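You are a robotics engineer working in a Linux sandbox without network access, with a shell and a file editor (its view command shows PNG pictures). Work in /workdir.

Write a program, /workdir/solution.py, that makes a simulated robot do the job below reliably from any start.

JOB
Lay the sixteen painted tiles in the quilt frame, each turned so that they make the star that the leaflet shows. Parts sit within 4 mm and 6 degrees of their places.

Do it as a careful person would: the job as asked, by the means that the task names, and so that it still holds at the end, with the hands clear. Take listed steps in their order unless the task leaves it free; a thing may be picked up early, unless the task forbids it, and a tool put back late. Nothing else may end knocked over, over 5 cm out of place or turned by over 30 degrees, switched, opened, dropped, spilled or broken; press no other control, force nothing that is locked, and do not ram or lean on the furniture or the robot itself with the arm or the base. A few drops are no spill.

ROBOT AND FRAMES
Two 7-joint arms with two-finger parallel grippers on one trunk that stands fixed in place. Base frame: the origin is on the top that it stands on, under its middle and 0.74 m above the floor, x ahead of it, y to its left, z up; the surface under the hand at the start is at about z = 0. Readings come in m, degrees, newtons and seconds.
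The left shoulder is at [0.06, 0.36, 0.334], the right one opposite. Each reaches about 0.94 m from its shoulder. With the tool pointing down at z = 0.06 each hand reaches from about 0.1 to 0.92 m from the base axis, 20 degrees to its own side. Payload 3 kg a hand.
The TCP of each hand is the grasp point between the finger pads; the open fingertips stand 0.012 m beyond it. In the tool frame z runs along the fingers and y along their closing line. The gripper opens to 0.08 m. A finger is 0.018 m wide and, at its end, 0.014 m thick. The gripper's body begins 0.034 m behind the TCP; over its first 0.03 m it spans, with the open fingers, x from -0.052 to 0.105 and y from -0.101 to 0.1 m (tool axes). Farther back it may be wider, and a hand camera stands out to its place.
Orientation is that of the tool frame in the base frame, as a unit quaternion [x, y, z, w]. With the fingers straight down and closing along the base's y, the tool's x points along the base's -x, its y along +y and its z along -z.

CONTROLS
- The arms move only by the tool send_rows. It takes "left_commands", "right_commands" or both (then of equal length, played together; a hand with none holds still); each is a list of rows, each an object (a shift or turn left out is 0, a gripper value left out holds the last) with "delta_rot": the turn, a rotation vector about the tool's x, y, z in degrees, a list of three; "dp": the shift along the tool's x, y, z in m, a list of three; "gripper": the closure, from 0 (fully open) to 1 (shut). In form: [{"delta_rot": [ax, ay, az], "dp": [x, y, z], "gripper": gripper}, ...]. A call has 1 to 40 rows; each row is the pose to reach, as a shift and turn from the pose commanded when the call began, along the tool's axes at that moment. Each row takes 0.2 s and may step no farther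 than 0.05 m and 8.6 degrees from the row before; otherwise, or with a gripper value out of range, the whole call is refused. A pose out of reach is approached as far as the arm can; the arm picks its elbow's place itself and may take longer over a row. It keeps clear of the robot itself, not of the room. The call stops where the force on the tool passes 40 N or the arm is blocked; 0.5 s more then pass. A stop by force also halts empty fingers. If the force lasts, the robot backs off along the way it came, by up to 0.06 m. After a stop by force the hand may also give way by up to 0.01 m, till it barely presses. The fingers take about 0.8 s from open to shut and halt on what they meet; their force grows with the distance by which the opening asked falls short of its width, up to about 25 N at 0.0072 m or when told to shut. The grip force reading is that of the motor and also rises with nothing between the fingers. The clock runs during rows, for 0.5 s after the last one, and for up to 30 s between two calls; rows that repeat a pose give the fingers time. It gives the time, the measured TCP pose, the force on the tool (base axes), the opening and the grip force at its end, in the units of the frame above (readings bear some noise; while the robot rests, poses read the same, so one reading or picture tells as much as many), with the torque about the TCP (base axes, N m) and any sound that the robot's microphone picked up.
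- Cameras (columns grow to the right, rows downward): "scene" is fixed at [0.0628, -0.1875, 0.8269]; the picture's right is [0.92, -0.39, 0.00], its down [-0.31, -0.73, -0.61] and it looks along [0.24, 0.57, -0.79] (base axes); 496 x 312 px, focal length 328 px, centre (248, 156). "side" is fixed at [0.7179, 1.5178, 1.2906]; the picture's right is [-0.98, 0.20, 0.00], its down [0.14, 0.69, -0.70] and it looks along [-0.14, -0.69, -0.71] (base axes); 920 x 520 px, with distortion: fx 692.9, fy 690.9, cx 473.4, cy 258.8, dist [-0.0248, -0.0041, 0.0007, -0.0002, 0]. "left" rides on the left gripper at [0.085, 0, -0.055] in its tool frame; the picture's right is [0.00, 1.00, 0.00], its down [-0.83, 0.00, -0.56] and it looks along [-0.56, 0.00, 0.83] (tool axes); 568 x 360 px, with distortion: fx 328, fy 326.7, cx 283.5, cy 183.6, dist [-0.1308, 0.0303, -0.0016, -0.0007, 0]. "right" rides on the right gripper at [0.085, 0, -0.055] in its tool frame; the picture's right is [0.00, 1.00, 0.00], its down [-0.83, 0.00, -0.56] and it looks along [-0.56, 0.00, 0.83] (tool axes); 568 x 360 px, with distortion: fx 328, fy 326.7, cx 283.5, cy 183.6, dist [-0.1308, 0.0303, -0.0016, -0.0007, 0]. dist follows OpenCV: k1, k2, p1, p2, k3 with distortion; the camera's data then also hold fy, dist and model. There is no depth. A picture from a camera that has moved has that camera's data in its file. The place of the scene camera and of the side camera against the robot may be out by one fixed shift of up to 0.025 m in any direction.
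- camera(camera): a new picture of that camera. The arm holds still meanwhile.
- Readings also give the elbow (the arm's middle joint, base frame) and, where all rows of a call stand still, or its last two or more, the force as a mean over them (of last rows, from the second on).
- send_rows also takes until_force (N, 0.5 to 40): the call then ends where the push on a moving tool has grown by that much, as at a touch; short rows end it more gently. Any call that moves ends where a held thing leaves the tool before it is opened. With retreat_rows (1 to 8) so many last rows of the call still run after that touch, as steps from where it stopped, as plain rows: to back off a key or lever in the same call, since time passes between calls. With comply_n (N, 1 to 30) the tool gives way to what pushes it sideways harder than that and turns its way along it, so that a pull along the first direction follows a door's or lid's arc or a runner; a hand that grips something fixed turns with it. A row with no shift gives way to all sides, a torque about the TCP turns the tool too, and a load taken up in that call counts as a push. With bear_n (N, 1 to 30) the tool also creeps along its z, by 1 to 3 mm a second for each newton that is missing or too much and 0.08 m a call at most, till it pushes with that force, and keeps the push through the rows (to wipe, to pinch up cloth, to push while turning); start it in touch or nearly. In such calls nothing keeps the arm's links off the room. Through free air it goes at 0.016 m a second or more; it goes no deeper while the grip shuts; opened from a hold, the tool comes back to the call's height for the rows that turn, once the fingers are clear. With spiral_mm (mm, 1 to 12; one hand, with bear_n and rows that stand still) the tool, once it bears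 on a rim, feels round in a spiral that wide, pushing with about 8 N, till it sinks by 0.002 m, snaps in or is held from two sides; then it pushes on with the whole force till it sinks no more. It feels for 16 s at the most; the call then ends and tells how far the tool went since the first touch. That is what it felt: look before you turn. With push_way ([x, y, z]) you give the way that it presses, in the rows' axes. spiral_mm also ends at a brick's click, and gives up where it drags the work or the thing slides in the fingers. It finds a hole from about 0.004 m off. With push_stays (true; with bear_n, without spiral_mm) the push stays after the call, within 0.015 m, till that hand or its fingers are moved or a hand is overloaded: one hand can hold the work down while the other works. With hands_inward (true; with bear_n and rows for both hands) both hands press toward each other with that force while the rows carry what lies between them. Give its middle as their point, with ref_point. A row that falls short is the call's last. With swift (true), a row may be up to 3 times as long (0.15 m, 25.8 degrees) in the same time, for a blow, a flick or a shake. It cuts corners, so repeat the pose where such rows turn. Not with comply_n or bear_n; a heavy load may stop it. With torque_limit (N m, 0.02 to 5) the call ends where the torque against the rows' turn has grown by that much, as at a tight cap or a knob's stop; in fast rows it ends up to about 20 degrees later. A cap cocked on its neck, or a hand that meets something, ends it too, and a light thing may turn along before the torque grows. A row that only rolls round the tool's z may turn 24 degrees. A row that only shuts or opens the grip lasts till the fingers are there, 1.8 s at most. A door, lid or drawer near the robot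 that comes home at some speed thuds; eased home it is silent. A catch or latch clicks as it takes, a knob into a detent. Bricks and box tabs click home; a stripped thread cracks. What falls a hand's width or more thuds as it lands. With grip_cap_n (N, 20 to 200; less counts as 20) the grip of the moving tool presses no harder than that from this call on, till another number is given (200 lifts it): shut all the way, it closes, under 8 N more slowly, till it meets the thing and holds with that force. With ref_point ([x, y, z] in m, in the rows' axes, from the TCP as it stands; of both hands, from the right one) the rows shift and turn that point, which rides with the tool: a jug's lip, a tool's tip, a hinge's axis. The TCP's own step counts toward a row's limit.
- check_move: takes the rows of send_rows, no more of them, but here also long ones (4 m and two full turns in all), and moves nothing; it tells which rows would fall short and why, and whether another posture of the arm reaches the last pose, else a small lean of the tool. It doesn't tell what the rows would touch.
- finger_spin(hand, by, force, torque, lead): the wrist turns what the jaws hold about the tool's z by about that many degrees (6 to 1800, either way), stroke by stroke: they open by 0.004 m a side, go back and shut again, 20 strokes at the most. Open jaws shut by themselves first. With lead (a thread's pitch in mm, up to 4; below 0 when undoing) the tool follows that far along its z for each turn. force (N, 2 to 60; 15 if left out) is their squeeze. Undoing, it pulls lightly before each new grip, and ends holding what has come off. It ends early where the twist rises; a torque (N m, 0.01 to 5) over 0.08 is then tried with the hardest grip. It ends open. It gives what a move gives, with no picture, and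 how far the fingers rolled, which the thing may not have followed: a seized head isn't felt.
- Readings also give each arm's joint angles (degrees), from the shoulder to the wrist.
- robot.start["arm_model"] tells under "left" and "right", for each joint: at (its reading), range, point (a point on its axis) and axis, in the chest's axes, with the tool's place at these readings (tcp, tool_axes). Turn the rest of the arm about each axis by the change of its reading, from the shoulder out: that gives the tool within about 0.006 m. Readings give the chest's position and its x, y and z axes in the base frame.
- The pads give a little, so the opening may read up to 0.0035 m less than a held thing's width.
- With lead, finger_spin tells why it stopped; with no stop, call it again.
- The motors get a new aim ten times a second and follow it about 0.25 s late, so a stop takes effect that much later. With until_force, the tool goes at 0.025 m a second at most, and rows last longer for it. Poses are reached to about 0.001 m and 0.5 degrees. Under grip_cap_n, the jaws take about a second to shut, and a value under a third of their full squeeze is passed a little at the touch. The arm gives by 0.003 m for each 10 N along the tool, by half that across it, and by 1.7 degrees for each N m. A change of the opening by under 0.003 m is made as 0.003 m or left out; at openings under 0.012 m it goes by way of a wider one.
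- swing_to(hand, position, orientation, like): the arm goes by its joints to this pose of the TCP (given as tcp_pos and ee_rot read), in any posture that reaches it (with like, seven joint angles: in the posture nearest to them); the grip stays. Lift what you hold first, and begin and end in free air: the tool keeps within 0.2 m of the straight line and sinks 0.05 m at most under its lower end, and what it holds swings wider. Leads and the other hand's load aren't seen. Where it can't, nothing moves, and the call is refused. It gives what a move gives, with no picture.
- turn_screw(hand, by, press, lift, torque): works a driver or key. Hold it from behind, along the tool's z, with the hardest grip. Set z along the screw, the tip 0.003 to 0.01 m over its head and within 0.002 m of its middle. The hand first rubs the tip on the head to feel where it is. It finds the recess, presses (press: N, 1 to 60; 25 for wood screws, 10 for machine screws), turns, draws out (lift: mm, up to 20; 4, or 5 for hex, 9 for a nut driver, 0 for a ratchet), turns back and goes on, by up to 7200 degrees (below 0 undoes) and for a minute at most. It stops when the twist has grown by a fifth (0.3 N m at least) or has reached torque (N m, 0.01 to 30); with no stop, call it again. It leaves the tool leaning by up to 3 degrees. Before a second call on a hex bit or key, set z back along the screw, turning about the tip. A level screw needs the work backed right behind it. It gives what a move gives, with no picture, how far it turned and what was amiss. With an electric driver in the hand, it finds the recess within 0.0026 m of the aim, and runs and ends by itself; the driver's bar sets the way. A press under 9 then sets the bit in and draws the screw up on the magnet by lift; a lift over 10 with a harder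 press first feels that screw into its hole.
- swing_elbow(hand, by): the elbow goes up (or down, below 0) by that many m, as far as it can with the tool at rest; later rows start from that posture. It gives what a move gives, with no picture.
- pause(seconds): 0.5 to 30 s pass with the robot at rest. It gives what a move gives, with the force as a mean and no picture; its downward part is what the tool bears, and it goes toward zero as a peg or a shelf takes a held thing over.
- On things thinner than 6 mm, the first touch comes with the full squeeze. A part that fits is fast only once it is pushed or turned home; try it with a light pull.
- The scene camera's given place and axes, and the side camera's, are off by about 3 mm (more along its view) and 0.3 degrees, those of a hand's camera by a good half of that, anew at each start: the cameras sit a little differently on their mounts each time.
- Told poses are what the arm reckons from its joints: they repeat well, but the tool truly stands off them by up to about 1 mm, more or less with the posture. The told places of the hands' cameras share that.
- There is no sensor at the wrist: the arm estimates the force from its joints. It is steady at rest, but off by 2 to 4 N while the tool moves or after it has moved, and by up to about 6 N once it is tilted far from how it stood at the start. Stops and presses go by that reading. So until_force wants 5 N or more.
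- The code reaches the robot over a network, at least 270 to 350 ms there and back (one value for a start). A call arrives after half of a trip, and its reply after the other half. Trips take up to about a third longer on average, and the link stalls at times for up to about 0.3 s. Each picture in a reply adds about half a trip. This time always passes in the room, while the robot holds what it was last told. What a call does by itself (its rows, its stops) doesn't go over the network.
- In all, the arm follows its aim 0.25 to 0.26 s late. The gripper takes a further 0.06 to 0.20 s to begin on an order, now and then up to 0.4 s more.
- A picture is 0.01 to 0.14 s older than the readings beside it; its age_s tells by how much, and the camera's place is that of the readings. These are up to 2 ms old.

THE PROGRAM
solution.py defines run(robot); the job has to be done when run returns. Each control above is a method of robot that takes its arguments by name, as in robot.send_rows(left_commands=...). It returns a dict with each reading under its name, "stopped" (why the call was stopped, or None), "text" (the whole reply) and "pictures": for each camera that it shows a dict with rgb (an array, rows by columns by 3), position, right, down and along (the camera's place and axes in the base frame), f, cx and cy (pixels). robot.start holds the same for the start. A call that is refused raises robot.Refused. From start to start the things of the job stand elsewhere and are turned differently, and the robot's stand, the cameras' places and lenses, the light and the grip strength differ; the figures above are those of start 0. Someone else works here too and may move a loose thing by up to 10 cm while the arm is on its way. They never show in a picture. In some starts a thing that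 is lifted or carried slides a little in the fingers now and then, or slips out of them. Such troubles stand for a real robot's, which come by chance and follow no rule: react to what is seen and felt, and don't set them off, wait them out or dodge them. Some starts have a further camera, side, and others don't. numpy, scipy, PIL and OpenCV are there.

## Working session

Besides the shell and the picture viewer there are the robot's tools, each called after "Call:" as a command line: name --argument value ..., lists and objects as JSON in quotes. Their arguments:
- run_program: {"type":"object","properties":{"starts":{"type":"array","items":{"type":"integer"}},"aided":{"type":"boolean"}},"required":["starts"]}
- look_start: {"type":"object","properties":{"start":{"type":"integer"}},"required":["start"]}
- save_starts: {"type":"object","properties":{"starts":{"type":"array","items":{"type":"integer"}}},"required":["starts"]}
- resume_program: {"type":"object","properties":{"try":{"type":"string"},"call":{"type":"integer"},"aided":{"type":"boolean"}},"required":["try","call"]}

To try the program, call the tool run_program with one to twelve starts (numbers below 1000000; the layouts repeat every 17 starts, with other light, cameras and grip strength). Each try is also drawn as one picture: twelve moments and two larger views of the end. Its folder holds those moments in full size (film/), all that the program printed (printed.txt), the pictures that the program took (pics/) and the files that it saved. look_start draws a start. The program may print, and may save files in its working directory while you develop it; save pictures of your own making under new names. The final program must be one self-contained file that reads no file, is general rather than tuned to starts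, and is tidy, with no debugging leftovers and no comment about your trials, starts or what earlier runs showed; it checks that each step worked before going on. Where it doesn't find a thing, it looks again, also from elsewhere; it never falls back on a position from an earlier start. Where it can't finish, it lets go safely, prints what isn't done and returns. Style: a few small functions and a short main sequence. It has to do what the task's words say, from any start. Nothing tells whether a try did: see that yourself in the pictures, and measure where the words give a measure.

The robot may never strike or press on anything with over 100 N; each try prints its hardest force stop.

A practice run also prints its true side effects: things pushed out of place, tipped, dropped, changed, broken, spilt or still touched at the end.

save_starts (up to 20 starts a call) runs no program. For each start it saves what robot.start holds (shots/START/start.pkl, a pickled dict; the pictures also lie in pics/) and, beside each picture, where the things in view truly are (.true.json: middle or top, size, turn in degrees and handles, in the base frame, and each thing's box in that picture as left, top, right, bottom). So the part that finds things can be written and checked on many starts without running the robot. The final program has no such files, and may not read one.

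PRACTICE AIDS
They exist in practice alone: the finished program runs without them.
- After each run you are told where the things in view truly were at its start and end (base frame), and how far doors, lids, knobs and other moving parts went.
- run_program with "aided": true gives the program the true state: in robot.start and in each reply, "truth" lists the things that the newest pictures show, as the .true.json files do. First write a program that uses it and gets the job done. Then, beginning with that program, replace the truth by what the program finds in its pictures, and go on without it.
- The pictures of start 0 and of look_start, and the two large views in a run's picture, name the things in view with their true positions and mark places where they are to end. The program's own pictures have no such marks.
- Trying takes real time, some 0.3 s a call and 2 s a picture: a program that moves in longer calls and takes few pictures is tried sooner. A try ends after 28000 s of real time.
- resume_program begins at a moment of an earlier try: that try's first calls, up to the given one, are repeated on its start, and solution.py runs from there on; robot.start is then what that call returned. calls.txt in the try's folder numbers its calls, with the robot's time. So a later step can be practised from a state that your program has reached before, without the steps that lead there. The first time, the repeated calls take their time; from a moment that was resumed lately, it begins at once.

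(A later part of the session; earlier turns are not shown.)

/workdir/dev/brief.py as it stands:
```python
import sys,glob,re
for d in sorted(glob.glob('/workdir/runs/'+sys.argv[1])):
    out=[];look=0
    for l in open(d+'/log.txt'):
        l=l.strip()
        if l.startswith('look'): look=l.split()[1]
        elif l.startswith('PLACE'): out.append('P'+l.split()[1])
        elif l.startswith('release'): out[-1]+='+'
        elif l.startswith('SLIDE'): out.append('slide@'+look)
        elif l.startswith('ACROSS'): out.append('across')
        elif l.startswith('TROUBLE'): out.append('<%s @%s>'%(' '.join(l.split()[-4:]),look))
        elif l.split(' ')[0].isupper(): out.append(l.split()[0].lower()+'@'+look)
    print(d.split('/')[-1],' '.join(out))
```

Call:
run_program --starts '[7,11,10,13,14,15,16,2]' --aided true

```text
start 7: the program ran to its end; ended at 1266 s after 826 calls; force stops 0; side effects: none; picture: runs/012_start7/film.png
truly, at the start (base frame, m): quilt tile middle [0.602, 0.426, 0.016], turned 149.0 degrees; quilt tile middle [0.245, 0.541, 0.008], turned -139.0 degrees; quilt tile middle [0.321, 0.07, 0.015], turned -30.0 degrees; quilt tile middle [0.267, 0.115, 0.016], turned -129.0 degrees; quilt tile middle [0.51, 0.463, 0.016], turned -99.0 degrees; quilt tile middle [0.281, 0.229, 0.016], turned -30.0 degrees; quilt tile middle [0.534, 0.736, 0.013], turned -147.0 degrees; quilt tile middle [0.659, 0.682, 0.013], turned -173.0 degrees; quilt tile middle [0.176, 0.422, 0.008], turned -29.0 degrees; quilt tile middle [0.728, 0.54, 0.016], turned -3.0 degrees; quilt tile middle [0.207, 0.189, 0.016], turned 46.0 degrees; quilt tile middle [0.427, 0.625, 0.013], turned -159.0 degrees; quilt tile middle [0.344, 0.132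, 0.016], turned 57.0 degrees; quilt tile middle [0.605, 0.639, 0.016], turned 72.0 degrees; quilt tile middle [0.493, 0.559, 0.016], turned -48.0 degrees; quilt tile middle [0.183, 0.268, 0.016], turned -53.0 degrees
truly, at the end (base frame, m): quilt tile middle [0.492, 0.373, 0.028], turned 135.0 degrees; quilt tile middle [0.379, 0.43, 0.028], turned -45.0 degrees; quilt tile middle [0.378, 0.316, 0.028], turned -46.0 degrees; quilt tile middle [0.406, 0.287, 0.028], turned -45.0 degrees; quilt tile middle [0.464, 0.344, 0.028], turned 45.0 degrees; quilt tile middle [0.407, 0.344, 0.028], turned -45.0 degrees; quilt tile middle [0.406, 0.4, 0.028], turned 135.0 degrees; quilt tile middle [0.349, 0.344, 0.028], turned 45.0 degrees; quilt tile middle [0.35, 0.402, 0.028], turned -135.0 degrees; quilt tile middle [0.435, 0.373, 0.028], turned 45.0 degrees; quilt tile middle [0.378, 0.372, 0.028], turned -135.0 degrees; quilt tile middle [0.435, 0.316, 0.028], turned 135.0 degrees; quilt tile middle [0.406, 0.459, 0.028], turned 45.0 degrees; quilt tile middle [0.435, 0.43, 0.028], turned 135.0 degrees; quilt tile middle [0.464, 0.401, 0.028], turned -135.0 degrees; quilt tile middle [0.32, 0.374, 0.028], turned -45.0 degrees
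The star is laid.

start 11: the program ran to its end; ended at 1176 s after 774 calls; force stops 0; side effects: none; picture: runs/012_start11/film.png
truly, at the start (base frame, m): quilt tile middle [0.544, 0.325, 0.016], turned 135.0 degrees; quilt tile middle [0.239, 0.435, 0.008], turned -138.0 degrees; quilt tile middle [0.14, -0.048, 0.015], turned 75.0 degrees; quilt tile middle [0.144, 0.05, 0.016], turned 159.0 degrees; quilt tile middle [0.497, 0.387, 0.016], turned 96.0 degrees; quilt tile middle [0.283, 0.093, 0.016], turned -137.0 degrees; quilt tile middle [0.513, 0.584, 0.016], turned 158.0 degrees; quilt tile middle [0.658, 0.35, 0.016], turned 91.0 degrees; quilt tile middle [0.129, 0.204, 0.016], turned -147.0 degrees; quilt tile middle [0.68, 0.432, 0.016], turned -67.0 degrees; quilt tile middle [0.235, -0.016, 0.016], turned -80.0 degrees; quilt tile middle [0.374, 0.478, 0.016], turned -116.0 degrees; quilt tile middle [0.52, 0.224, 0.016], turned 135.0 degrees; quilt tile middle [0.57, 0.504, 0.016], turned 68.0 degrees; quilt tile middle [0.478, 0.481, 0.016], turned 162.0 degrees; quilt tile middle [0.161, 0.267, 0.016], turned 107.0 degrees
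truly, at the end (base frame, m): quilt tile middle [0.457, 0.269, 0.028], turned 135.0 degrees; quilt tile middle [0.343, 0.325, 0.028], turned -45.0 degrees; quilt tile middle [0.315, 0.238, 0.028], turned 45.0 degrees; quilt tile middle [0.371, 0.354, 0.028], turned -45.0 degrees; quilt tile middle [0.429, 0.24, 0.028], turned 45.0 degrees; quilt tile middle [0.372, 0.297, 0.028], turned 135.0 degrees; quilt tile middle [0.4, 0.268, 0.028], turned 45.0 degrees; quilt tile middle [0.4, 0.325, 0.028], turned 135.0 degrees; quilt tile middle [0.314, 0.297, 0.028], turned -135.0 degrees; quilt tile middle [0.372, 0.24, 0.028], turned -44.0 degrees; quilt tile middle [0.343, 0.268, 0.028], turned -135.0 degrees; quilt tile middle [0.4, 0.211, 0.028], turned 136.0 degrees; quilt tile middle [0.372, 0.182, 0.028], turned 135.0 degrees; quilt tile middle [0.344, 0.211, 0.028], turned -45.0 degrees; quilt tile middle [0.428, 0.297, 0.028], turned -135.0 degrees; quilt tile middle [0.287, 0.267, 0.028], turned -134.0 degrees
The star is laid.

start 10: the program ran to its end; ended at 1082 s after 673 calls; force stops 0; side effects: none; picture: runs/012_start10/film.png
truly, at the start (base frame, m): quilt tile middle [0.58, 0.29, 0.016], turned 135.0 degrees; quilt tile middle [0.199, 0.228, 0.016], turned 100.0 degrees; quilt tile middle [0.295, -0.073, 0.016], turned -81.0 degrees; quilt tile middle [0.14, 0.03, 0.016], turned 107.0 degrees; quilt tile middle [0.522, 0.348, 0.016], turned -135.0 degrees; quilt tile middle [0.289, 0.115, 0.016], turned 49.0 degrees; quilt tile middle [0.573, 0.593, 0.016], turned -37.0 degrees; quilt tile middle [0.573, 0.409, 0.016], turned 3.0 degrees; quilt tile middle [0.263, 0.391, 0.008], turned 121.0 degrees; quilt tile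 middle [0.701, 0.443, 0.016], turned -122.0 degrees; quilt tile middle [0.165, -0.035, 0.016], turned 132.0 degrees; quilt tile middle [0.493, 0.491, 0.016], turned 10.0 degrees; quilt tile middle [0.338, 0.024, 0.016], turned 124.0 degrees; quilt tile middle [0.637, 0.496, 0.016], turned 13.0 degrees; quilt tile middle [0.333, 0.467, 0.008], turned -14.0 degrees; quilt tile middle [0.126, 0.174, 0.014], turned -116.0 degrees
truly, at the end (base frame, m): quilt tile middle [0.492, 0.233, 0.028], turned 136.0 degrees; quilt tile middle [0.35, 0.26, 0.028], turned -134.0 degrees; quilt tile middle [0.35, 0.203, 0.028], turned 44.0 degrees; quilt tile middle [0.406, 0.318, 0.028], turned -135.0 degrees; quilt tile middle [0.464, 0.204, 0.028], turned 45.0 degrees; quilt tile middle [0.436, 0.233, 0.028], turned 45.0 degrees; quilt tile middle [0.407, 0.204, 0.028], turned -45.0 degrees; quilt tile middle [0.463, 0.262, 0.028], turned -135.0 degrees; quilt tile middle [0.379, 0.289, 0.028], turned -45.0 degrees; quilt tile middle [0.407, 0.261, 0.028], turned 135.0 degrees; quilt tile middle [0.379, 0.232, 0.028], turned -135.0 degrees; quilt tile middle [0.379, 0.176, 0.028], turned -45.0 degrees; quilt tile middle [0.407, 0.147, 0.028], turned 135.0 degrees; quilt tile middle [0.435, 0.29, 0.028], turned 135.0 degrees; quilt tile middle [0.436, 0.176, 0.028], turned 135.0 degrees; quilt tile middle [0.321, 0.232, 0.028], turned -44.0 degrees
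The star is laid.

start 13: the program ran to its end; ended at 1236 s after 906 calls; force stops 0; side effects: none; picture: runs/012_start13/film.png
truly, at the start (base frame, m): quilt tile middle [0.617, 0.281, 0.016], turned -53.0 degrees; quilt tile middle [0.247, 0.31, 0.013], turned 152.0 degrees; quilt tile middle [0.291, 0.001, 0.016], turned 130.0 degrees; quilt tile middle [0.245, -0.075, 0.016], turned 143.0 degrees; quilt tile middle [0.523, 0.318, 0.016], turned -97.0 degrees; quilt tile middle [0.271, 0.131, 0.016], turned -141.0 degrees; quilt tile middle [0.43, 0.434, 0.016], turned -96.0 degrees; quilt tile middle [0.722, 0.4, 0.016], turned -95.0 degrees; quilt tile middle [0.112, 0.144, 0.016], turned 112.0 degrees; quilt tile middle [0.716, 0.486, 0.012], turned 128.0 degrees; quilt tile middle [0.205, 0.027, 0.016], turned 150.0 degrees; quilt tile middle [0.582, 0.524, 0.016], turned 134.0 degrees; quilt tile middle [0.312, 0.074, 0.016], turned 49.0 degrees; quilt tile middle [0.569, 0.417, 0.016], turned -81.0 degrees; quilt tile middle [0.275, 0.54, 0.008], turned -124.0 degrees; quilt tile middle [0.147, 0.21, 0.013], turned -166.0 degrees
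truly, at the end (base frame, m): quilt tile middle [0.406, 0.146, 0.028], turned -46.0 degrees; quilt tile middle [0.347, 0.26, 0.028], turned -135.0 degrees; quilt tile middle [0.463, 0.203, 0.028], turned 45.0 degrees; quilt tile middle [0.404, 0.317, 0.028], turned -135.0 degrees; quilt tile middle [0.434, 0.174, 0.028], turned 135.0 degrees; quilt tile middle [0.434, 0.231, 0.028], turned 45.0 degrees; quilt tile middle [0.406, 0.202, 0.028], turned -45.0 degrees; quilt tile middle [0.433, 0.289, 0.028], turned 135.0 degrees; quilt tile middle [0.376, 0.288, 0.028], turned -45.0 degrees; quilt tile middle [0.406, 0.26, 0.028], turned 135.0 degrees; quilt tile middle [0.377, 0.231, 0.028], turned -135.0 degrees; quilt tile middle [0.377, 0.174, 0.028], turned -46.0 degrees; quilt tile middle [0.491, 0.232, 0.028], turned 136.0 degrees; quilt tile middle [0.462, 0.26, 0.028], turned -134.0 degrees; quilt tile middle [0.349, 0.202, 0.028], turned 44.0 degrees; quilt tile middle [0.32, 0.23, 0.028], turned -135.0 degrees
The star is laid.

start 14: the program ran to its end; ended at 1082 s after 717 calls; force stops 0; side effects: none; picture: runs/012_start14/film.png
truly, at the start (base frame, m): quilt tile middle [0.587, 0.27, 0.016], turned -137.0 degrees; quilt tile middle [0.205, 0.256, 0.014], turned -38.0 degrees; quilt tile middle [0.23, -0.098, 0.016], turned -131.0 degrees; quilt tile middle [0.27, 0.003, 0.016], turned 11.0 degrees; quilt tile middle [0.511, 0.327, 0.016], turned -167.0 degrees; quilt tile middle [0.289, 0.115, 0.016], turned 49.0 degrees; quilt tile middle [0.29, 0.384, 0.008], turned -177.0 degrees; quilt tile middle [0.615, 0.399, 0.016], turned -51.0 degrees; quilt tile middle [0.13, 0.044, 0.016], turned 11.0 degrees; quilt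 tile middle [0.701, 0.296, 0.013], turned -123.0 degrees; quilt tile middle [0.173, -0.05, 0.016], turned -76.0 degrees; quilt tile middle [0.435, 0.397, 0.016], turned -165.0 degrees; quilt tile middle [0.383, 0.036, 0.016], turned 116.0 degrees; quilt tile middle [0.709, 0.484, 0.013], turned 13.0 degrees; quilt tile middle [0.537, 0.531, 0.016], turned -21.0 degrees; quilt tile middle [0.115, 0.175, 0.013], turned 129.0 degrees
truly, at the end (base frame, m): quilt tile middle [0.496, 0.234, 0.028], turned -135.0 degrees; quilt tile middle [0.354, 0.264, 0.028], turned -136.0 degrees; quilt tile middle [0.383, 0.292, 0.028], turned -45.0 degrees; quilt tile middle [0.411, 0.321, 0.028], turned 45.0 degrees; quilt tile middle [0.467, 0.205, 0.028], turned 45.0 degrees; quilt tile middle [0.439, 0.234, 0.028], turned 45.0 degrees; quilt tile middle [0.411, 0.263, 0.028], turned 135.0 degrees; quilt tile middle [0.468, 0.262, 0.028], turned -135.0 degrees; quilt tile middle [0.439, 0.292, 0.028], turned 134.0 degrees; quilt tile middle [0.382, 0.235, 0.028], turned -135.0 degrees; quilt tile middle [0.41, 0.206, 0.028], turned -45.0 degrees; quilt tile middle [0.438, 0.177, 0.028], turned 135.0 degrees; quilt tile middle [0.409, 0.15, 0.028], turned 135.0 degrees; quilt tile middle [0.353, 0.207, 0.028], turned 45.0 degrees; quilt tile middle [0.381, 0.178, 0.028], turned -45.0 degrees; quilt tile middle [0.325, 0.236, 0.028], turned -136.0 degrees
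The star is laid.

start 15: the program ran to its end; ended at 1088 s after 684 calls; force stops 0; side effects: none; picture: runs/012_start15/film.png
truly, at the start (base frame, m): quilt tile middle [0.663, 0.305, 0.016], turned 27.0 degrees; quilt tile middle [0.414, 0.484, 0.008], turned -132.0 degrees; quilt tile middle [0.287, 0.01, 0.016], turned -16.0 degrees; quilt tile middle [0.373, -0.005, 0.016], turned 81.0 degrees; quilt tile middle [0.622, 0.463, 0.016], turned -156.0 degrees; quilt tile middle [0.332, 0.151, 0.016], turned 141.0 degrees; quilt tile middle [0.502, 0.717, 0.008], turned -76.0 degrees; quilt tile middle [0.769, 0.542, 0.016], turned -137.0 degrees; quilt tile middle [0.283, 0.34, 0.013], turned -89.0 degrees; quilt tile middle [0.71, 0.395, 0.016], turned -13.0 degrees; quilt tile middle [0.202, 0.089, 0.016], turned 177.0 degrees; quilt tile middle [0.479, 0.534, 0.013], turned -19.0 degrees; quilt tile middle [0.425, 0.138, 0.016], turned -57.0 degrees; quilt tile middle [0.797, 0.438, 0.016], turned -4.0 degrees; quilt tile middle [0.566, 0.583, 0.016], turned 59.0 degrees; quilt tile middle [0.14, 0.202, 0.013], turned -16.0 degrees
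truly, at the end (base frame, m): quilt tile middle [0.481, 0.391, 0.028], turned -45.0 degrees; quilt tile middle [0.538, 0.277, 0.028], turned 45.0 degrees; quilt tile middle [0.453, 0.363, 0.028], turned -45.0 degrees; quilt tile middle [0.48, 0.22, 0.028], turned 45.0 degrees; quilt tile middle [0.51, 0.248, 0.028], turned 135.0 degrees; quilt tile middle [0.51, 0.305, 0.028], turned 45.0 degrees; quilt tile middle [0.482, 0.333, 0.028], turned 135.0 degrees; quilt tile middle [0.509, 0.363, 0.028], turned 135.0 degrees; quilt tile middle [0.424, 0.335, 0.028], turned -135.0 degrees; quilt tile middle [0.453, 0.305, 0.028], turned -135.0 degrees; quilt tile middle [0.482, 0.277, 0.028], turned -45.0 degrees; quilt tile middle [0.538, 0.334, 0.028], turned -135.0 degrees; quilt tile middle [0.567, 0.305, 0.028], turned -44.0 degrees; quilt tile middle [0.424, 0.277, 0.028], turned 45.0 degrees; quilt tile middle [0.452, 0.248, 0.028], turned -45.0 degrees; quilt tile middle [0.395, 0.306, 0.028], turned 46.0 degrees
The star is laid.

start 16: the program ran to its end; ended at 1074 s after 680 calls; force stops 0; side effects: none; picture: runs/012_start16/film.png
truly, at the start (base frame, m): quilt tile middle [0.58, 0.29, 0.016], turned 135.0 degrees; quilt tile middle [0.319, 0.344, 0.016], turned -161.0 degrees; quilt tile middle [0.153, -0.023, 0.016], turned 2.0 degrees; quilt tile middle [0.233, 0.059, 0.016], turned -41.0 degrees; quilt tile middle [0.523, 0.33, 0.016], turned 180.0 degrees; quilt tile middle [0.286, 0.105, 0.016], turned -63.0 degrees; quilt tile middle [0.607, 0.53, 0.016], turned -90.0 degrees; quilt tile middle [0.635, 0.345, 0.016], turned 41.0 degrees; quilt tile middle [0.044, 0.16, 0.008], turned 122.0 degrees; quilt tile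 middle [0.673, 0.424, 0.016], turned -154.0 degrees; quilt tile middle [0.293, -0.084, 0.016], turned 159.0 degrees; quilt tile middle [0.466, 0.501, 0.016], turned 6.0 degrees; quilt tile middle [0.378, 0.021, 0.016], turned 33.0 degrees; quilt tile middle [0.704, 0.363, 0.016], turned 109.0 degrees; quilt tile middle [0.508, 0.558, 0.014], turned 43.0 degrees; quilt tile middle [0.196, 0.2, 0.016], turned 170.0 degrees
truly, at the end (base frame, m): quilt tile middle [0.406, 0.317, 0.028], turned 135.0 degrees; quilt tile middle [0.378, 0.289, 0.028], turned -45.0 degrees; quilt tile middle [0.35, 0.203, 0.028], turned 44.0 degrees; quilt tile middle [0.406, 0.146, 0.028], turned 45.0 degrees; quilt tile middle [0.463, 0.203, 0.028], turned 45.0 degrees; quilt tile middle [0.435, 0.231, 0.028], turned 45.0 degrees; quilt tile middle [0.407, 0.203, 0.028], turned -45.0 degrees; quilt tile middle [0.435, 0.174, 0.028], turned 135.0 degrees; quilt tile middle [0.349, 0.261, 0.028], turned -135.0 degrees; quilt tile middle [0.407, 0.26, 0.028], turned 135.0 degrees; quilt tile middle [0.379, 0.231, 0.028], turned -136.0 degrees; quilt tile middle [0.463, 0.26, 0.028], turned -135.0 degrees; quilt tile middle [0.492, 0.231, 0.028], turned 45.0 degrees; quilt tile middle [0.435, 0.289, 0.028], turned 135.0 degrees; quilt tile middle [0.378, 0.174, 0.028], turned -45.0 degrees; quilt tile middle [0.32, 0.233, 0.028], turned -135.0 degrees
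The star is laid.

start 2: the program ran to its end; ended at 1183 s after 751 calls; force stops 0; side effects: none; picture: runs/012_start2/film.png
truly, at the start (base frame, m): quilt tile middle [0.75, 0.476, 0.016], turned 105.0 degrees; quilt tile middle [0.22, 0.272, 0.013], turned -139.0 degrees; quilt tile middle [0.415, 0.145, 0.016], turned -155.0 degrees; quilt tile middle [0.375, 0.089, 0.016], turned 12.0 degrees; quilt tile middle [0.663, 0.489, 0.016], turned -135.0 degrees; quilt tile middle [0.441, 0.272, 0.016], turned 121.0 degrees; quilt tile middle [0.628, 0.674, 0.015], turned -23.0 degrees; quilt tile middle [0.878, 0.507, 0.016], turned 27.0 degrees; quilt tile middle [0.336, 0.4, 0.013], turned 162.0 degrees; quilt tile middle [0.791, 0.659, 0.016], turned 39.0 degrees; quilt tile middle [0.286, 0.135, 0.016], turned -157.0 degrees; quilt tile middle [0.704, 0.749, 0.015], turned -153.0 degrees; quilt tile middle [0.52, 0.167, 0.016], turned 42.0 degrees; quilt tile middle [0.827, 0.582, 0.016], turned 8.0 degrees; quilt tile middle [0.489, 0.554, 0.013], turned 111.0 degrees; quilt tile middle [0.237, 0.376, 0.008], turned 98.0 degrees
truly, at the end (base frame, m): quilt tile middle [0.547, 0.287, 0.028], turned 134.0 degrees; quilt tile middle [0.492, 0.401, 0.028], turned -135.0 degrees; quilt tile middle [0.605, 0.402, 0.028], turned -135.0 degrees; quilt tile middle [0.547, 0.459, 0.028], turned 45.0 degrees; quilt tile middle [0.576, 0.316, 0.028], turned 135.0 degrees; quilt tile middle [0.577, 0.373, 0.028], turned 45.0 degrees; quilt tile middle [0.548, 0.344, 0.028], turned -45.0 degrees; quilt tile middle [0.519, 0.431, 0.028], turned -45.0 degrees; quilt tile middle [0.576, 0.43, 0.028], turned 135.0 degrees; quilt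 tile middle [0.548, 0.401, 0.028], turned 135.0 degrees; quilt tile middle [0.52, 0.373, 0.028], turned -134.0 degrees; quilt tile middle [0.491, 0.344, 0.028], turned 45.0 degrees; quilt tile middle [0.633, 0.373, 0.028], turned 45.0 degrees; quilt tile middle [0.519, 0.315, 0.028], turned -46.0 degrees; quilt tile middle [0.605, 0.344, 0.028], turned 45.0 degrees; quilt tile middle [0.462, 0.373, 0.028], turned 135.0 degrees
The star is laid.
```

```bash
cd /workdir; wc -l src/*.py solution.py; ls; python3 dev/brief.py '012*' | head -150
```

```text
   125 src/a_geom.py
   190 src/b_view.py
   161 src/c_tiles.py
   120 src/d_arm.py
    14 src/dbg.py
   135 src/e_bench.py
   469 src/f_job.py
  1214 solution.py
  2428 total
dev
pics
runs
shots
solution.py
src
start0
tmp
012_start10 P0 <where it was expected @15> P0+ P1+ P2 <did not come up @24> P2+ P3+ P4+ P5+ P6+ P7+ P8+ P9+ P10+ P11+ P12+ P13 P13+ P14 P14+ P15 P15+
012_start11 P0+ P1+ P2+ P3 <hold of a tile @23> P3+ P4+ P5+ P6 <hold of a tile @36> P6+ P7+ P8+ P9+ P10+ P11 P11+ P12+ P13 <did not come up @62> P13+ P14 P14+ P15 right@72 P15+
012_start13 P0+ P1+ P2+ P3+ P4+ P5+ P6+ P7+ P8+ P9+ P10+ P11+ P12+ P13 right@53 P13+ P14 P14+ P15 <where it was expected @68> P15 right@70 pull@70 P15 right@73 pull@73 P15 right@76 P15+
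012_start14 P0+ P1+ P2+ P3+ P4+ P5+ P6+ P7+ P8+ P9 P9 <where it was expected @43> P9+ P10+ P11+ P12+ P13+ P14 P14 <down into the frame @65> P14+ P15 <where it was expected @71> P15 P15+
012_start15 P0+ P1+ P2+ P3+ P4 <down beside its neighbours @29> P4+ P5 <hold of a tile @37> P5+ P6+ P7+ P8+ P9+ survey@55 P10+ P11+ P12 P12+ P13+ P14 P14+ P15 P15+
012_start16 P0 pull@15 P0+ P1+ P2+ P3+ P4+ P5 <now the measured one @34> P5+ P6+ P7 <now the measured one @43> P7+ P8+ P9+ P10+ P11+ P12+ P13+ P14 right@66 P14+ P15 P15+
012_start2 P0+ P1+ P2+ settle@29 P3+ P4+ P5+ P6+ P7+ P8+ P9+ P10 <did not come up @52> P10+ P11+ P12+ P13 P13+ P14 P14 <now the measured one @72> P14 <now the measured one @75> P11 <where it was expected @79> P11 settle@83 P14+ P15 P15+
012_start7 P0+ P1+ P2+ P3+ P4+ P5+ P6 <no way to go @35> P6+ P7+ P8+ P9+ P10 P10+ P11 <stopped over the frame @56> P11+ P12+ P13+ P14 right@67 pull@71 P14 right@73 pull@73 P14 P14+ P15 P15+
```

```bash
cd /workdir; cat src/a_geom.py src/dbg.py src/b_view.py
```

```text
"""Lay sixteen painted tiles in the quilt frame, row by row, so that they make the leaflet's star.

Poses are 4 x 4 matrices in the base frame, with z up when the thing lies level.
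  tile:    origin in the middle of its top; its dark colour fills the (+x, +y) corner
  frame:   origin in the middle of its rim's top; x points to the leaflet
  leaflet: origin in the middle of its foot; x points away from the reader
  hand:    origin at the TCP; z points up the fingers, which close along y; the camera looks along +x
"""
from contextlib import suppress
from copy import copy
from dataclasses import dataclass
from itertools import islice, product

import cv2
import numpy as np
from scipy.optimize import least_squares
from scipy.spatial.transform import Rotation

DEG = np.pi / 180
SIDE, THICK, PITCH = 0.040, 0.016, 0.0399
MAT, FLOOR, RIM, RIM_IN, RIM_OUT = 0.008, 0.020, 0.030, 0.081, 0.097
LAID = FLOOR + THICK
SHEET_HALF, SHEET_LONG, SHEET_SLOPE = 0.214, 0.305, 60 * DEG
TIP, OPEN, AJAR = 0.012, 0.052, 0.0445
SHALLOW, DEEP = 0.0055, 0.009
CARRY, HIGH, TOUCH = 0.076, 0.35, 7
HUES = {"red": (-3, 11), "blue": (222, 18), "teal": (174, 20)}
LOOSE = np.array([0.005, 0.005, 0.005, 8 * DEG, 8 * DEG, 8 * DEG])
SURE = 0.35

# The leaflet's star, from its far left corner on: each tile's colour and its quarter turns in the frame.
STAR = [("teal", 0), ("red", 1), ("red", 2), ("teal", 0),
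        ("red", 3), ("blue", 1), ("blue", 0), ("red", 0),
        ("red", 2), ("blue", 2), ("blue", 3), ("red", 1),
        ("teal", 0), ("red", 0), ("red", 3), ("teal", 0)]


class Trouble(Exception):
    """A step did not work."""


class OutOfReach(Trouble):
    """An arm has no clear grip on a tile."""


# ---------------------------------------------------------------- poses

def poses(values):
    """Poses from rows of x, y, z, yaw and the two parts of the tilt."""
    values = np.atleast_2d(values)
    tilt = Rotation.from_rotvec(np.c_[values[:, 4:], np.zeros(len(values))])
    result = np.tile(np.eye(4), (len(values), 1, 1))
    result[:, :3, :3] = (tilt * Rotation.from_rotvec(values[:, 3:4] * [0, 0, 1])).as_matrix()
    result[:, :3, 3] = values[:, :3]
    return result


def pose(x=0.0, y=0.0, z=0.0, yaw=0.0, roll=0.0, lean=0.0):
    return poses([x, y, z, yaw, roll, lean])[0]


def values_of(at):
    axis = np.cross([0, 0, 1], at[:3, 2])
    tilt = axis / max(np.linalg.norm(axis), 1e-9) * tilt_of(at)
    level = Rotation.from_rotvec(-tilt).apply(at[:3, 0])
    return np.r_[at[:3, 3], np.arctan2(level[1], level[0]), tilt[:2]]


def from_axes(position, axes):
    at = np.eye(4)
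    at[:3, :3], at[:3, 3] = Rotation.from_matrix(np.transpose(axes)).as_matrix(), position
    return at


def tilt_of(at):
    return np.arccos(np.clip(at[2, 2], -1, 1))


def apply(at, points):
    """Points (n x 3) as seen from outside one pose or each of many."""
    return points @ np.swapaxes(at[..., :3, :3], -1, -2) + at[..., None, :3, 3]


def relative(origin, at):
    return np.linalg.inv(origin) @ at


def apart(a, b):
    return np.linalg.norm(a[:2, 3] - b[:2, 3])


def angle_between(a, b):
    return Rotation.from_matrix(relative(a, b)[:3, :3]).magnitude()


def height(at, z):
    return pose(z=z - at[2, 3]) @ at


def levelled(at):
    return pose(*values_of(at)[:4])


def moved(at, far, way):
    return pose(far * np.cos(way), far * np.sin(way)) @ at


def quarter_turns(at):
    return [at @ pose(yaw=k * 90 * DEG) for k in range(4)]


def wrap(angle, period=2 * np.pi):
    return (angle + period / 2) % period - period / 2


def grid(*axes):
    return np.stack(np.meshgrid(*axes, indexing="ij"), -1).reshape(-1, len(axes)).astype(float)


def outline(half, count):
    """Points along the sides of a square, and the outward direction at each."""
    outward = np.repeat([[1.0, 0, 0], [0, 1, 0], [-1, 0, 0], [0, -1, 0]], count, axis=0)
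    along = np.tile(np.linspace(-half, half, count + 2)[1:-1], 4)
    return half * outward + along[:, None] * np.cross([0, 0, 1], outward), outward

import pickle, sys, time  # DEBUG
np.set_printoptions(suppress=True, linewidth=250, precision=4)  # DEBUG
_F = []; _SHOTS = []  # DEBUG
def log(*a):  # DEBUG
    if not _F: _F.append(open('log.txt', 'w'))  # DEBUG
    print(*a, file=_F[0], flush=True)  # DEBUG
def fmt(at):  # DEBUG
    return 'None' if at is None else '(%.1f %.1f %.1f | %.1f %.1f %.1f)' % tuple(values_of(at) * [1000, 1000, 1000, 1 / DEG, 1 / DEG, 1 / DEG])  # DEBUG
def record(arm):  # DEBUG
    r = arm.robot.camera(camera=arm.name); p = r["pictures"][arm.name]  # DEBUG
    tag = sys._getframe(2).f_code.co_name + '<' + sys._getframe(3).f_code.co_name  # DEBUG
    _SHOTS.append(1); log('  look', len(_SHOTS) - 1, tag)  # DEBUG
    with open('shots.pkl', 'ab') as f: pickle.dump(dict(pic={**p, 'rgb': cv2.imencode('.png', p['rgb'])[1]}, name=arm.name, mount=arm.mount, mount_error=arm.mount_error, width=arm.width, truth=r.get('truth'), tag=tag), f)  # DEBUG
    return View(p, arm)  # DEBUG

# ---------------------------------------------------------------- seeing

class View:
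    """A hand camera's picture, with the part that the fingers hide left out."""

    def __init__(self, picture, arm):
        self.picture, self.layers, self.palest = picture, {}, 1.0
        self.told = from_axes(picture["position"], [picture[k] for k in ("right", "down", "along")])
        self.camera = self.told @ arm.mount_error
        self.hand = self.told @ np.linalg.inv(arm.mount)
        self.rgb = cv2.GaussianBlur(np.float32(picture["rgb"]) / 255, (0, 0), 0.7)
        self.open = np.ones(self.rgb.shape[:2], bool)
        for finger in fingers(arm.width):
            for part in (finger[finger[:, 2] < 0.012], finger[finger[:, 2] > 0.005]):
                self.open &= ~self.cover(apply(self.hand, part), 5)

    def project(self, points, camera=None):
        camera, p = self.camera if camera is None else camera, self.picture
        local = (points - camera[:3, 3]) @ camera[:3, :3]
        x, y = (np.clip(local[..., k] / np.maximum(local[..., 2], 1e-3), -3, 3) for k in (0, 1))
        k1, k2, p1, p2, k3 = p.get("dist", np.zeros(5))
        r = np.minimum(x * x + y * y, 2)
        bend = 1 + r * (k1 + r * (k2 + r * k3)) + 2 * (p1 * y + p2 * x)
        return np.stack([p["cx"] + p["f"] * (x * bend + p2 * r),
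                         p["cy"] + p.get("fy", p["f"]) * (y * bend + p1 * r)], -1)

    def locate(self, pixel, z):
        """The point at height z that shows at a pixel."""
        p = self.picture
        lens = np.array([[p["f"], 0, p["cx"]], [0, p.get("fy", p["f"]), p["cy"]], [0, 0, 1]])
        x, y = cv2.undistortPoints(np.float64([[pixel]]), lens, np.float64(p.get("dist", np.zeros(5))))[0, 0]
        ray = self.camera[:3, :3] @ [x, y, 1]
        return self.camera[:3, 3] + ray * (z - self.camera[2, 3]) / min(ray[2], -1e-3)

    def read(self, pixels, image=None):
        """The image's values at pixels, and which of these are in sight."""
        image = self.rgb if image is None else image
        size = np.array(self.open.shape[::-1])
        whole = np.clip(np.rint(pixels), 0, size - 1).astype(int)
        within = (np.abs(whole - pixels) < 0.6).all(-1)
        return image[whole[..., 1], whole[..., 0]], within & self.open[whole[..., 1], whole[..., 0]]

    def cover(self, points, margin):
        """The pixels that a convex body hides."""
        mask = np.zeros(self.open.shape, np.uint8)
        hull = cv2.convexHull(np.int32(np.rint(self.project(points))))
        cv2.fillConvexPoly(mask, hull, 1)
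        cv2.polylines(mask, [hull], True, 1, 2 * margin + 1)
        return mask > 0

    def pixel_size(self, at):
        return np.linalg.norm(at[:3, 3] - self.camera[:3, 3]) / self.picture["f"]

    def despite_glare(self):
        """The same view, in which paler colours count as well."""
        view = copy(self)
        view.layers, view.palest = {}, 0.4
        return view

    def likeness(self, hue, width, least_saturation=0.3):
        """For each pixel, from 0 to 1, how well it has a hue."""
        h, s, v = cv2.split(cv2.cvtColor(cv2.GaussianBlur(self.rgb, (0, 0), 0.7), cv2.COLOR_RGB2HSV))
        return (ramp(width - np.abs(wrap(h - hue, 360)), 6) * ramp(s / self.palest - least_saturation, 0.15)
                * ramp(s * v - 0.04, 0.03))

    def paints(self, colour):
        """For each pixel its log colour and its likeness to a tile's dark half, light half and shaded side."""
        if colour not in self.layers:
            dark, brightest = self.likeness(*HUES[colour]), self.rgb.max(2)
            light = {"teal": dark, "blue": self.likeness(54, 16, 0.2),
                     "red": ramp(self.rgb.min(2) / (brightest + 0.01) - 0.55, 0.15)}[colour]
            shaded = np.maximum(dark, 0.8 * ramp(0.14 - brightest, 0.08))
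            self.layers[colour] = np.dstack([np.log(self.rgb + 0.08), dark, light, shaded])
        return self.layers[colour]


def ramp(value, width):
    return np.clip(0.5 + value / width, 0, 1)


def best_pose(score, seeds, spread, rounds=7):
    """The pose that scores best, and its score, by a random search that narrows round the best seeds."""
    chance, values = np.random.default_rng(0), np.atleast_2d(seeds)
    for k in range(rounds + 1):
        marks = np.concatenate([score(poses(part)) for part in np.array_split(values, len(values) // 4000 + 1)])
        best = values[np.argsort(-marks)[:12]]
        brood = np.repeat(best, 300 // len(best), axis=0)
        values = np.vstack([best, brood + chance.normal(size=brood.shape) * spread * 0.7 ** k])
    return poses(best[0])[0], marks.max()


def find_edges(view, at, marks, length, reach, departure):
    """Across each mark of an outline, find where the picture's colour departs from that on the inside.

    Gives the marks that were found, their pixels and the picture's direction across the edge."""
    points, outward = marks
    middle = view.project(apply(at, points))
    along = view.project(apply(at, points + np.cross([0, 0, 1], outward) * length / 2)) - middle
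    across = along[:, ::-1] * [1, -1] / np.maximum(np.linalg.norm(along, axis=1, keepdims=True), 1e-6)
    span = ((view.project(apply(at, points + outward * reach)) - middle) * across).sum(1)
    offsets = np.copysign(np.abs(span) + 2.5, span)[:, None] * np.linspace(-1, 1, 41)
    pixels = (middle[:, None, None] + offsets[:, :, None, None] * across[:, None, None]
              + np.linspace(-1, 1, 15)[:, None] * along[:, None, None])
    colours = cv2.remap(view.rgb, np.float32(pixels.reshape(-1, 15, 2)), None, cv2.INTER_LINEAR)
    levels = departure(colours.reshape(len(points), 41, 15, 3).mean(2))
    slope = np.gradient(levels, axis=1)
    peak = offsets[np.arange(len(points)), slope.argmax(1)]
    near = np.abs(offsets - peak[:, None]) < 2.5
    weight = np.maximum(slope - 0.4 * slope.max(1, keepdims=True), 0) * near + 1e-12
    shift = (weight * offsets).sum(1) / weight.sum(1)
    good = view.read(pixels)[1].all((1, 2)) & ((slope * near).sum(1) > 0.03) & (np.abs(peak) < np.abs(span) + 1.5)
    return points[good], (middle + shift[:, None] * across)[good], across[good]


def misfit(view, at, edges, camera=None):
    points, pixels, across = edges
    return ((view.project(apply(at, points), camera) - pixels) * across).sum(1)


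def solve(errors, start):
    """The numbers, in units of their own doubt, that bring the errors (in pixels) down; outliers count little."""
    def cost(x):
        e = errors(x) / 0.4
        return np.r_[np.sign(e) * np.sqrt(2 * np.log1p(e * e / 2)), x]
    return least_squares(cost, start, method="lm", max_nfev=300).x


def rim_edges(view, frame, reach):
    return find_edges(view, frame, outline(RIM_OUT, 9), 0.018, reach, lambda rgb: rgb[..., 2] - rgb[..., 0])


def frame_score(view):
    """A function that tells how much poses look like a brown rim with something else within and around."""
    brown = view.likeness(20, 12, 0.22)
    points, outward = outline((RIM_IN + RIM_OUT) / 2, 7)

    def score(at):
        (rim, a), (inner, b), (outer, c) = (view.read(view.project(apply(at, points + outward * shift)), brown)
                                            for shift in (0, -0.015, 0.015))
        return (rim * (1 - inner) * (1 - outer) * (a & b & c)).mean(-1)
    return score


def fit_frame(view, frame, reaches=(0.006, 0.003, 0.001), doubt=(0.005, 0.005, 0, 3 * DEG)):
    """The frame's pose fitted to its rim's outer edge, and how many marks bear out its x and its y."""
    x = np.zeros(4)
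    for reach in reaches:
        edges = rim_edges(view, frame @ pose(*x * doubt), reach)
        x = solve(lambda x: misfit(view, frame @ pose(*x * doubt), edges), x)
    frame = frame @ pose(*x * doubt)
    agreed = edges[0][np.abs(misfit(view, frame, edges)) < 1.5]
    return frame, (np.abs(agreed[:, :2]) > RIM_OUT - 1e-4).sum(0)


def find_frame(view, near, radius):
    """The frame's pose, turned the least from the pose near which it is sought, or None."""
    x, y, _, yaw = values_of(near)[:4]
    steps = np.arange(-radius, radius + 1e-6, 0.01)
    seeds = grid(x + steps, y + steps, [RIM], yaw + np.arange(-45, 45, 7.5) * DEG, [0], [0])
    frame, mark = best_pose(frame_score(view), seeds, [0.004, 0.004, 0, 3 * DEG, 0, 0], 3)
    frame, support = fit_frame(view, frame)
    return frame if mark > 0.25 and support.min() >= 4 and support.sum() >= 12 else None


def on_sheet(points):
    """Points of the leaflet, given to the right of and up from the middle of its foot."""
    return np.c_[points[:, 1] * np.cos(SHEET_SLOPE), -points[:, 0], points[:, 1] * np.sin(SHEET_SLOPE)]


def find_leaflet(view, frame):
    """The leaflet's pose, found by where its pictures stand on the white, or None."""
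    spots = grid(np.arange(-0.204, 0.21, 0.017), np.arange(0.008, 0.24, 0.02))
    ink = np.zeros(len(spots))
    for right, up, half, shade in [(-0.020, 0.070, 0.053, 1), (0.128, 0.064, 0.053, 1), (-0.156, 0.058, 0.04, 0.5),
                                   (-0.156, 0.190, 0.04, 0.4), (-0.053, 0.195, 0.04, 0.3),
                                   (0.048, 0.195, 0.04, 0.4), (0.146, 0.193, 0.04, 0.5)]:
        ink += shade * ramp(half - np.abs(spots - [right, up]).max(1), 0.02)
    dark = -cv2.GaussianBlur(np.log(view.rgb.min(2) + 0.1), (0, 0), 4)

    def score(at):
        shown, seen = view.read(view.project(apply(at, on_sheet(spots))), dark)
        count = seen.sum(1, keepdims=True) + 1e-9
        a, b = ((v - (v * seen).sum(1, keepdims=True) / count) * seen for v in (shown, ink))
        return (a * b).sum(1) / np.sqrt((a * a).sum(1) * (b * b).sum(1) + 1e-9) * (seen.mean(1) > 0.5)
    seeds = grid(np.arange(0.1, 0.36, 0.02), np.arange(-0.24, 0.25, 0.02), [-RIM], np.arange(-30, 31, 6) * DEG, [0], [0])
    offset, mark = best_pose(lambda at: score(frame @ at), seeds, [0.008, 0.008, 0, 3 * DEG, 0, 0], 5)
    log('leaflet', mark, fmt(offset))  # DEBUG
    return frame @ offset if mark > 0.7 else None
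```

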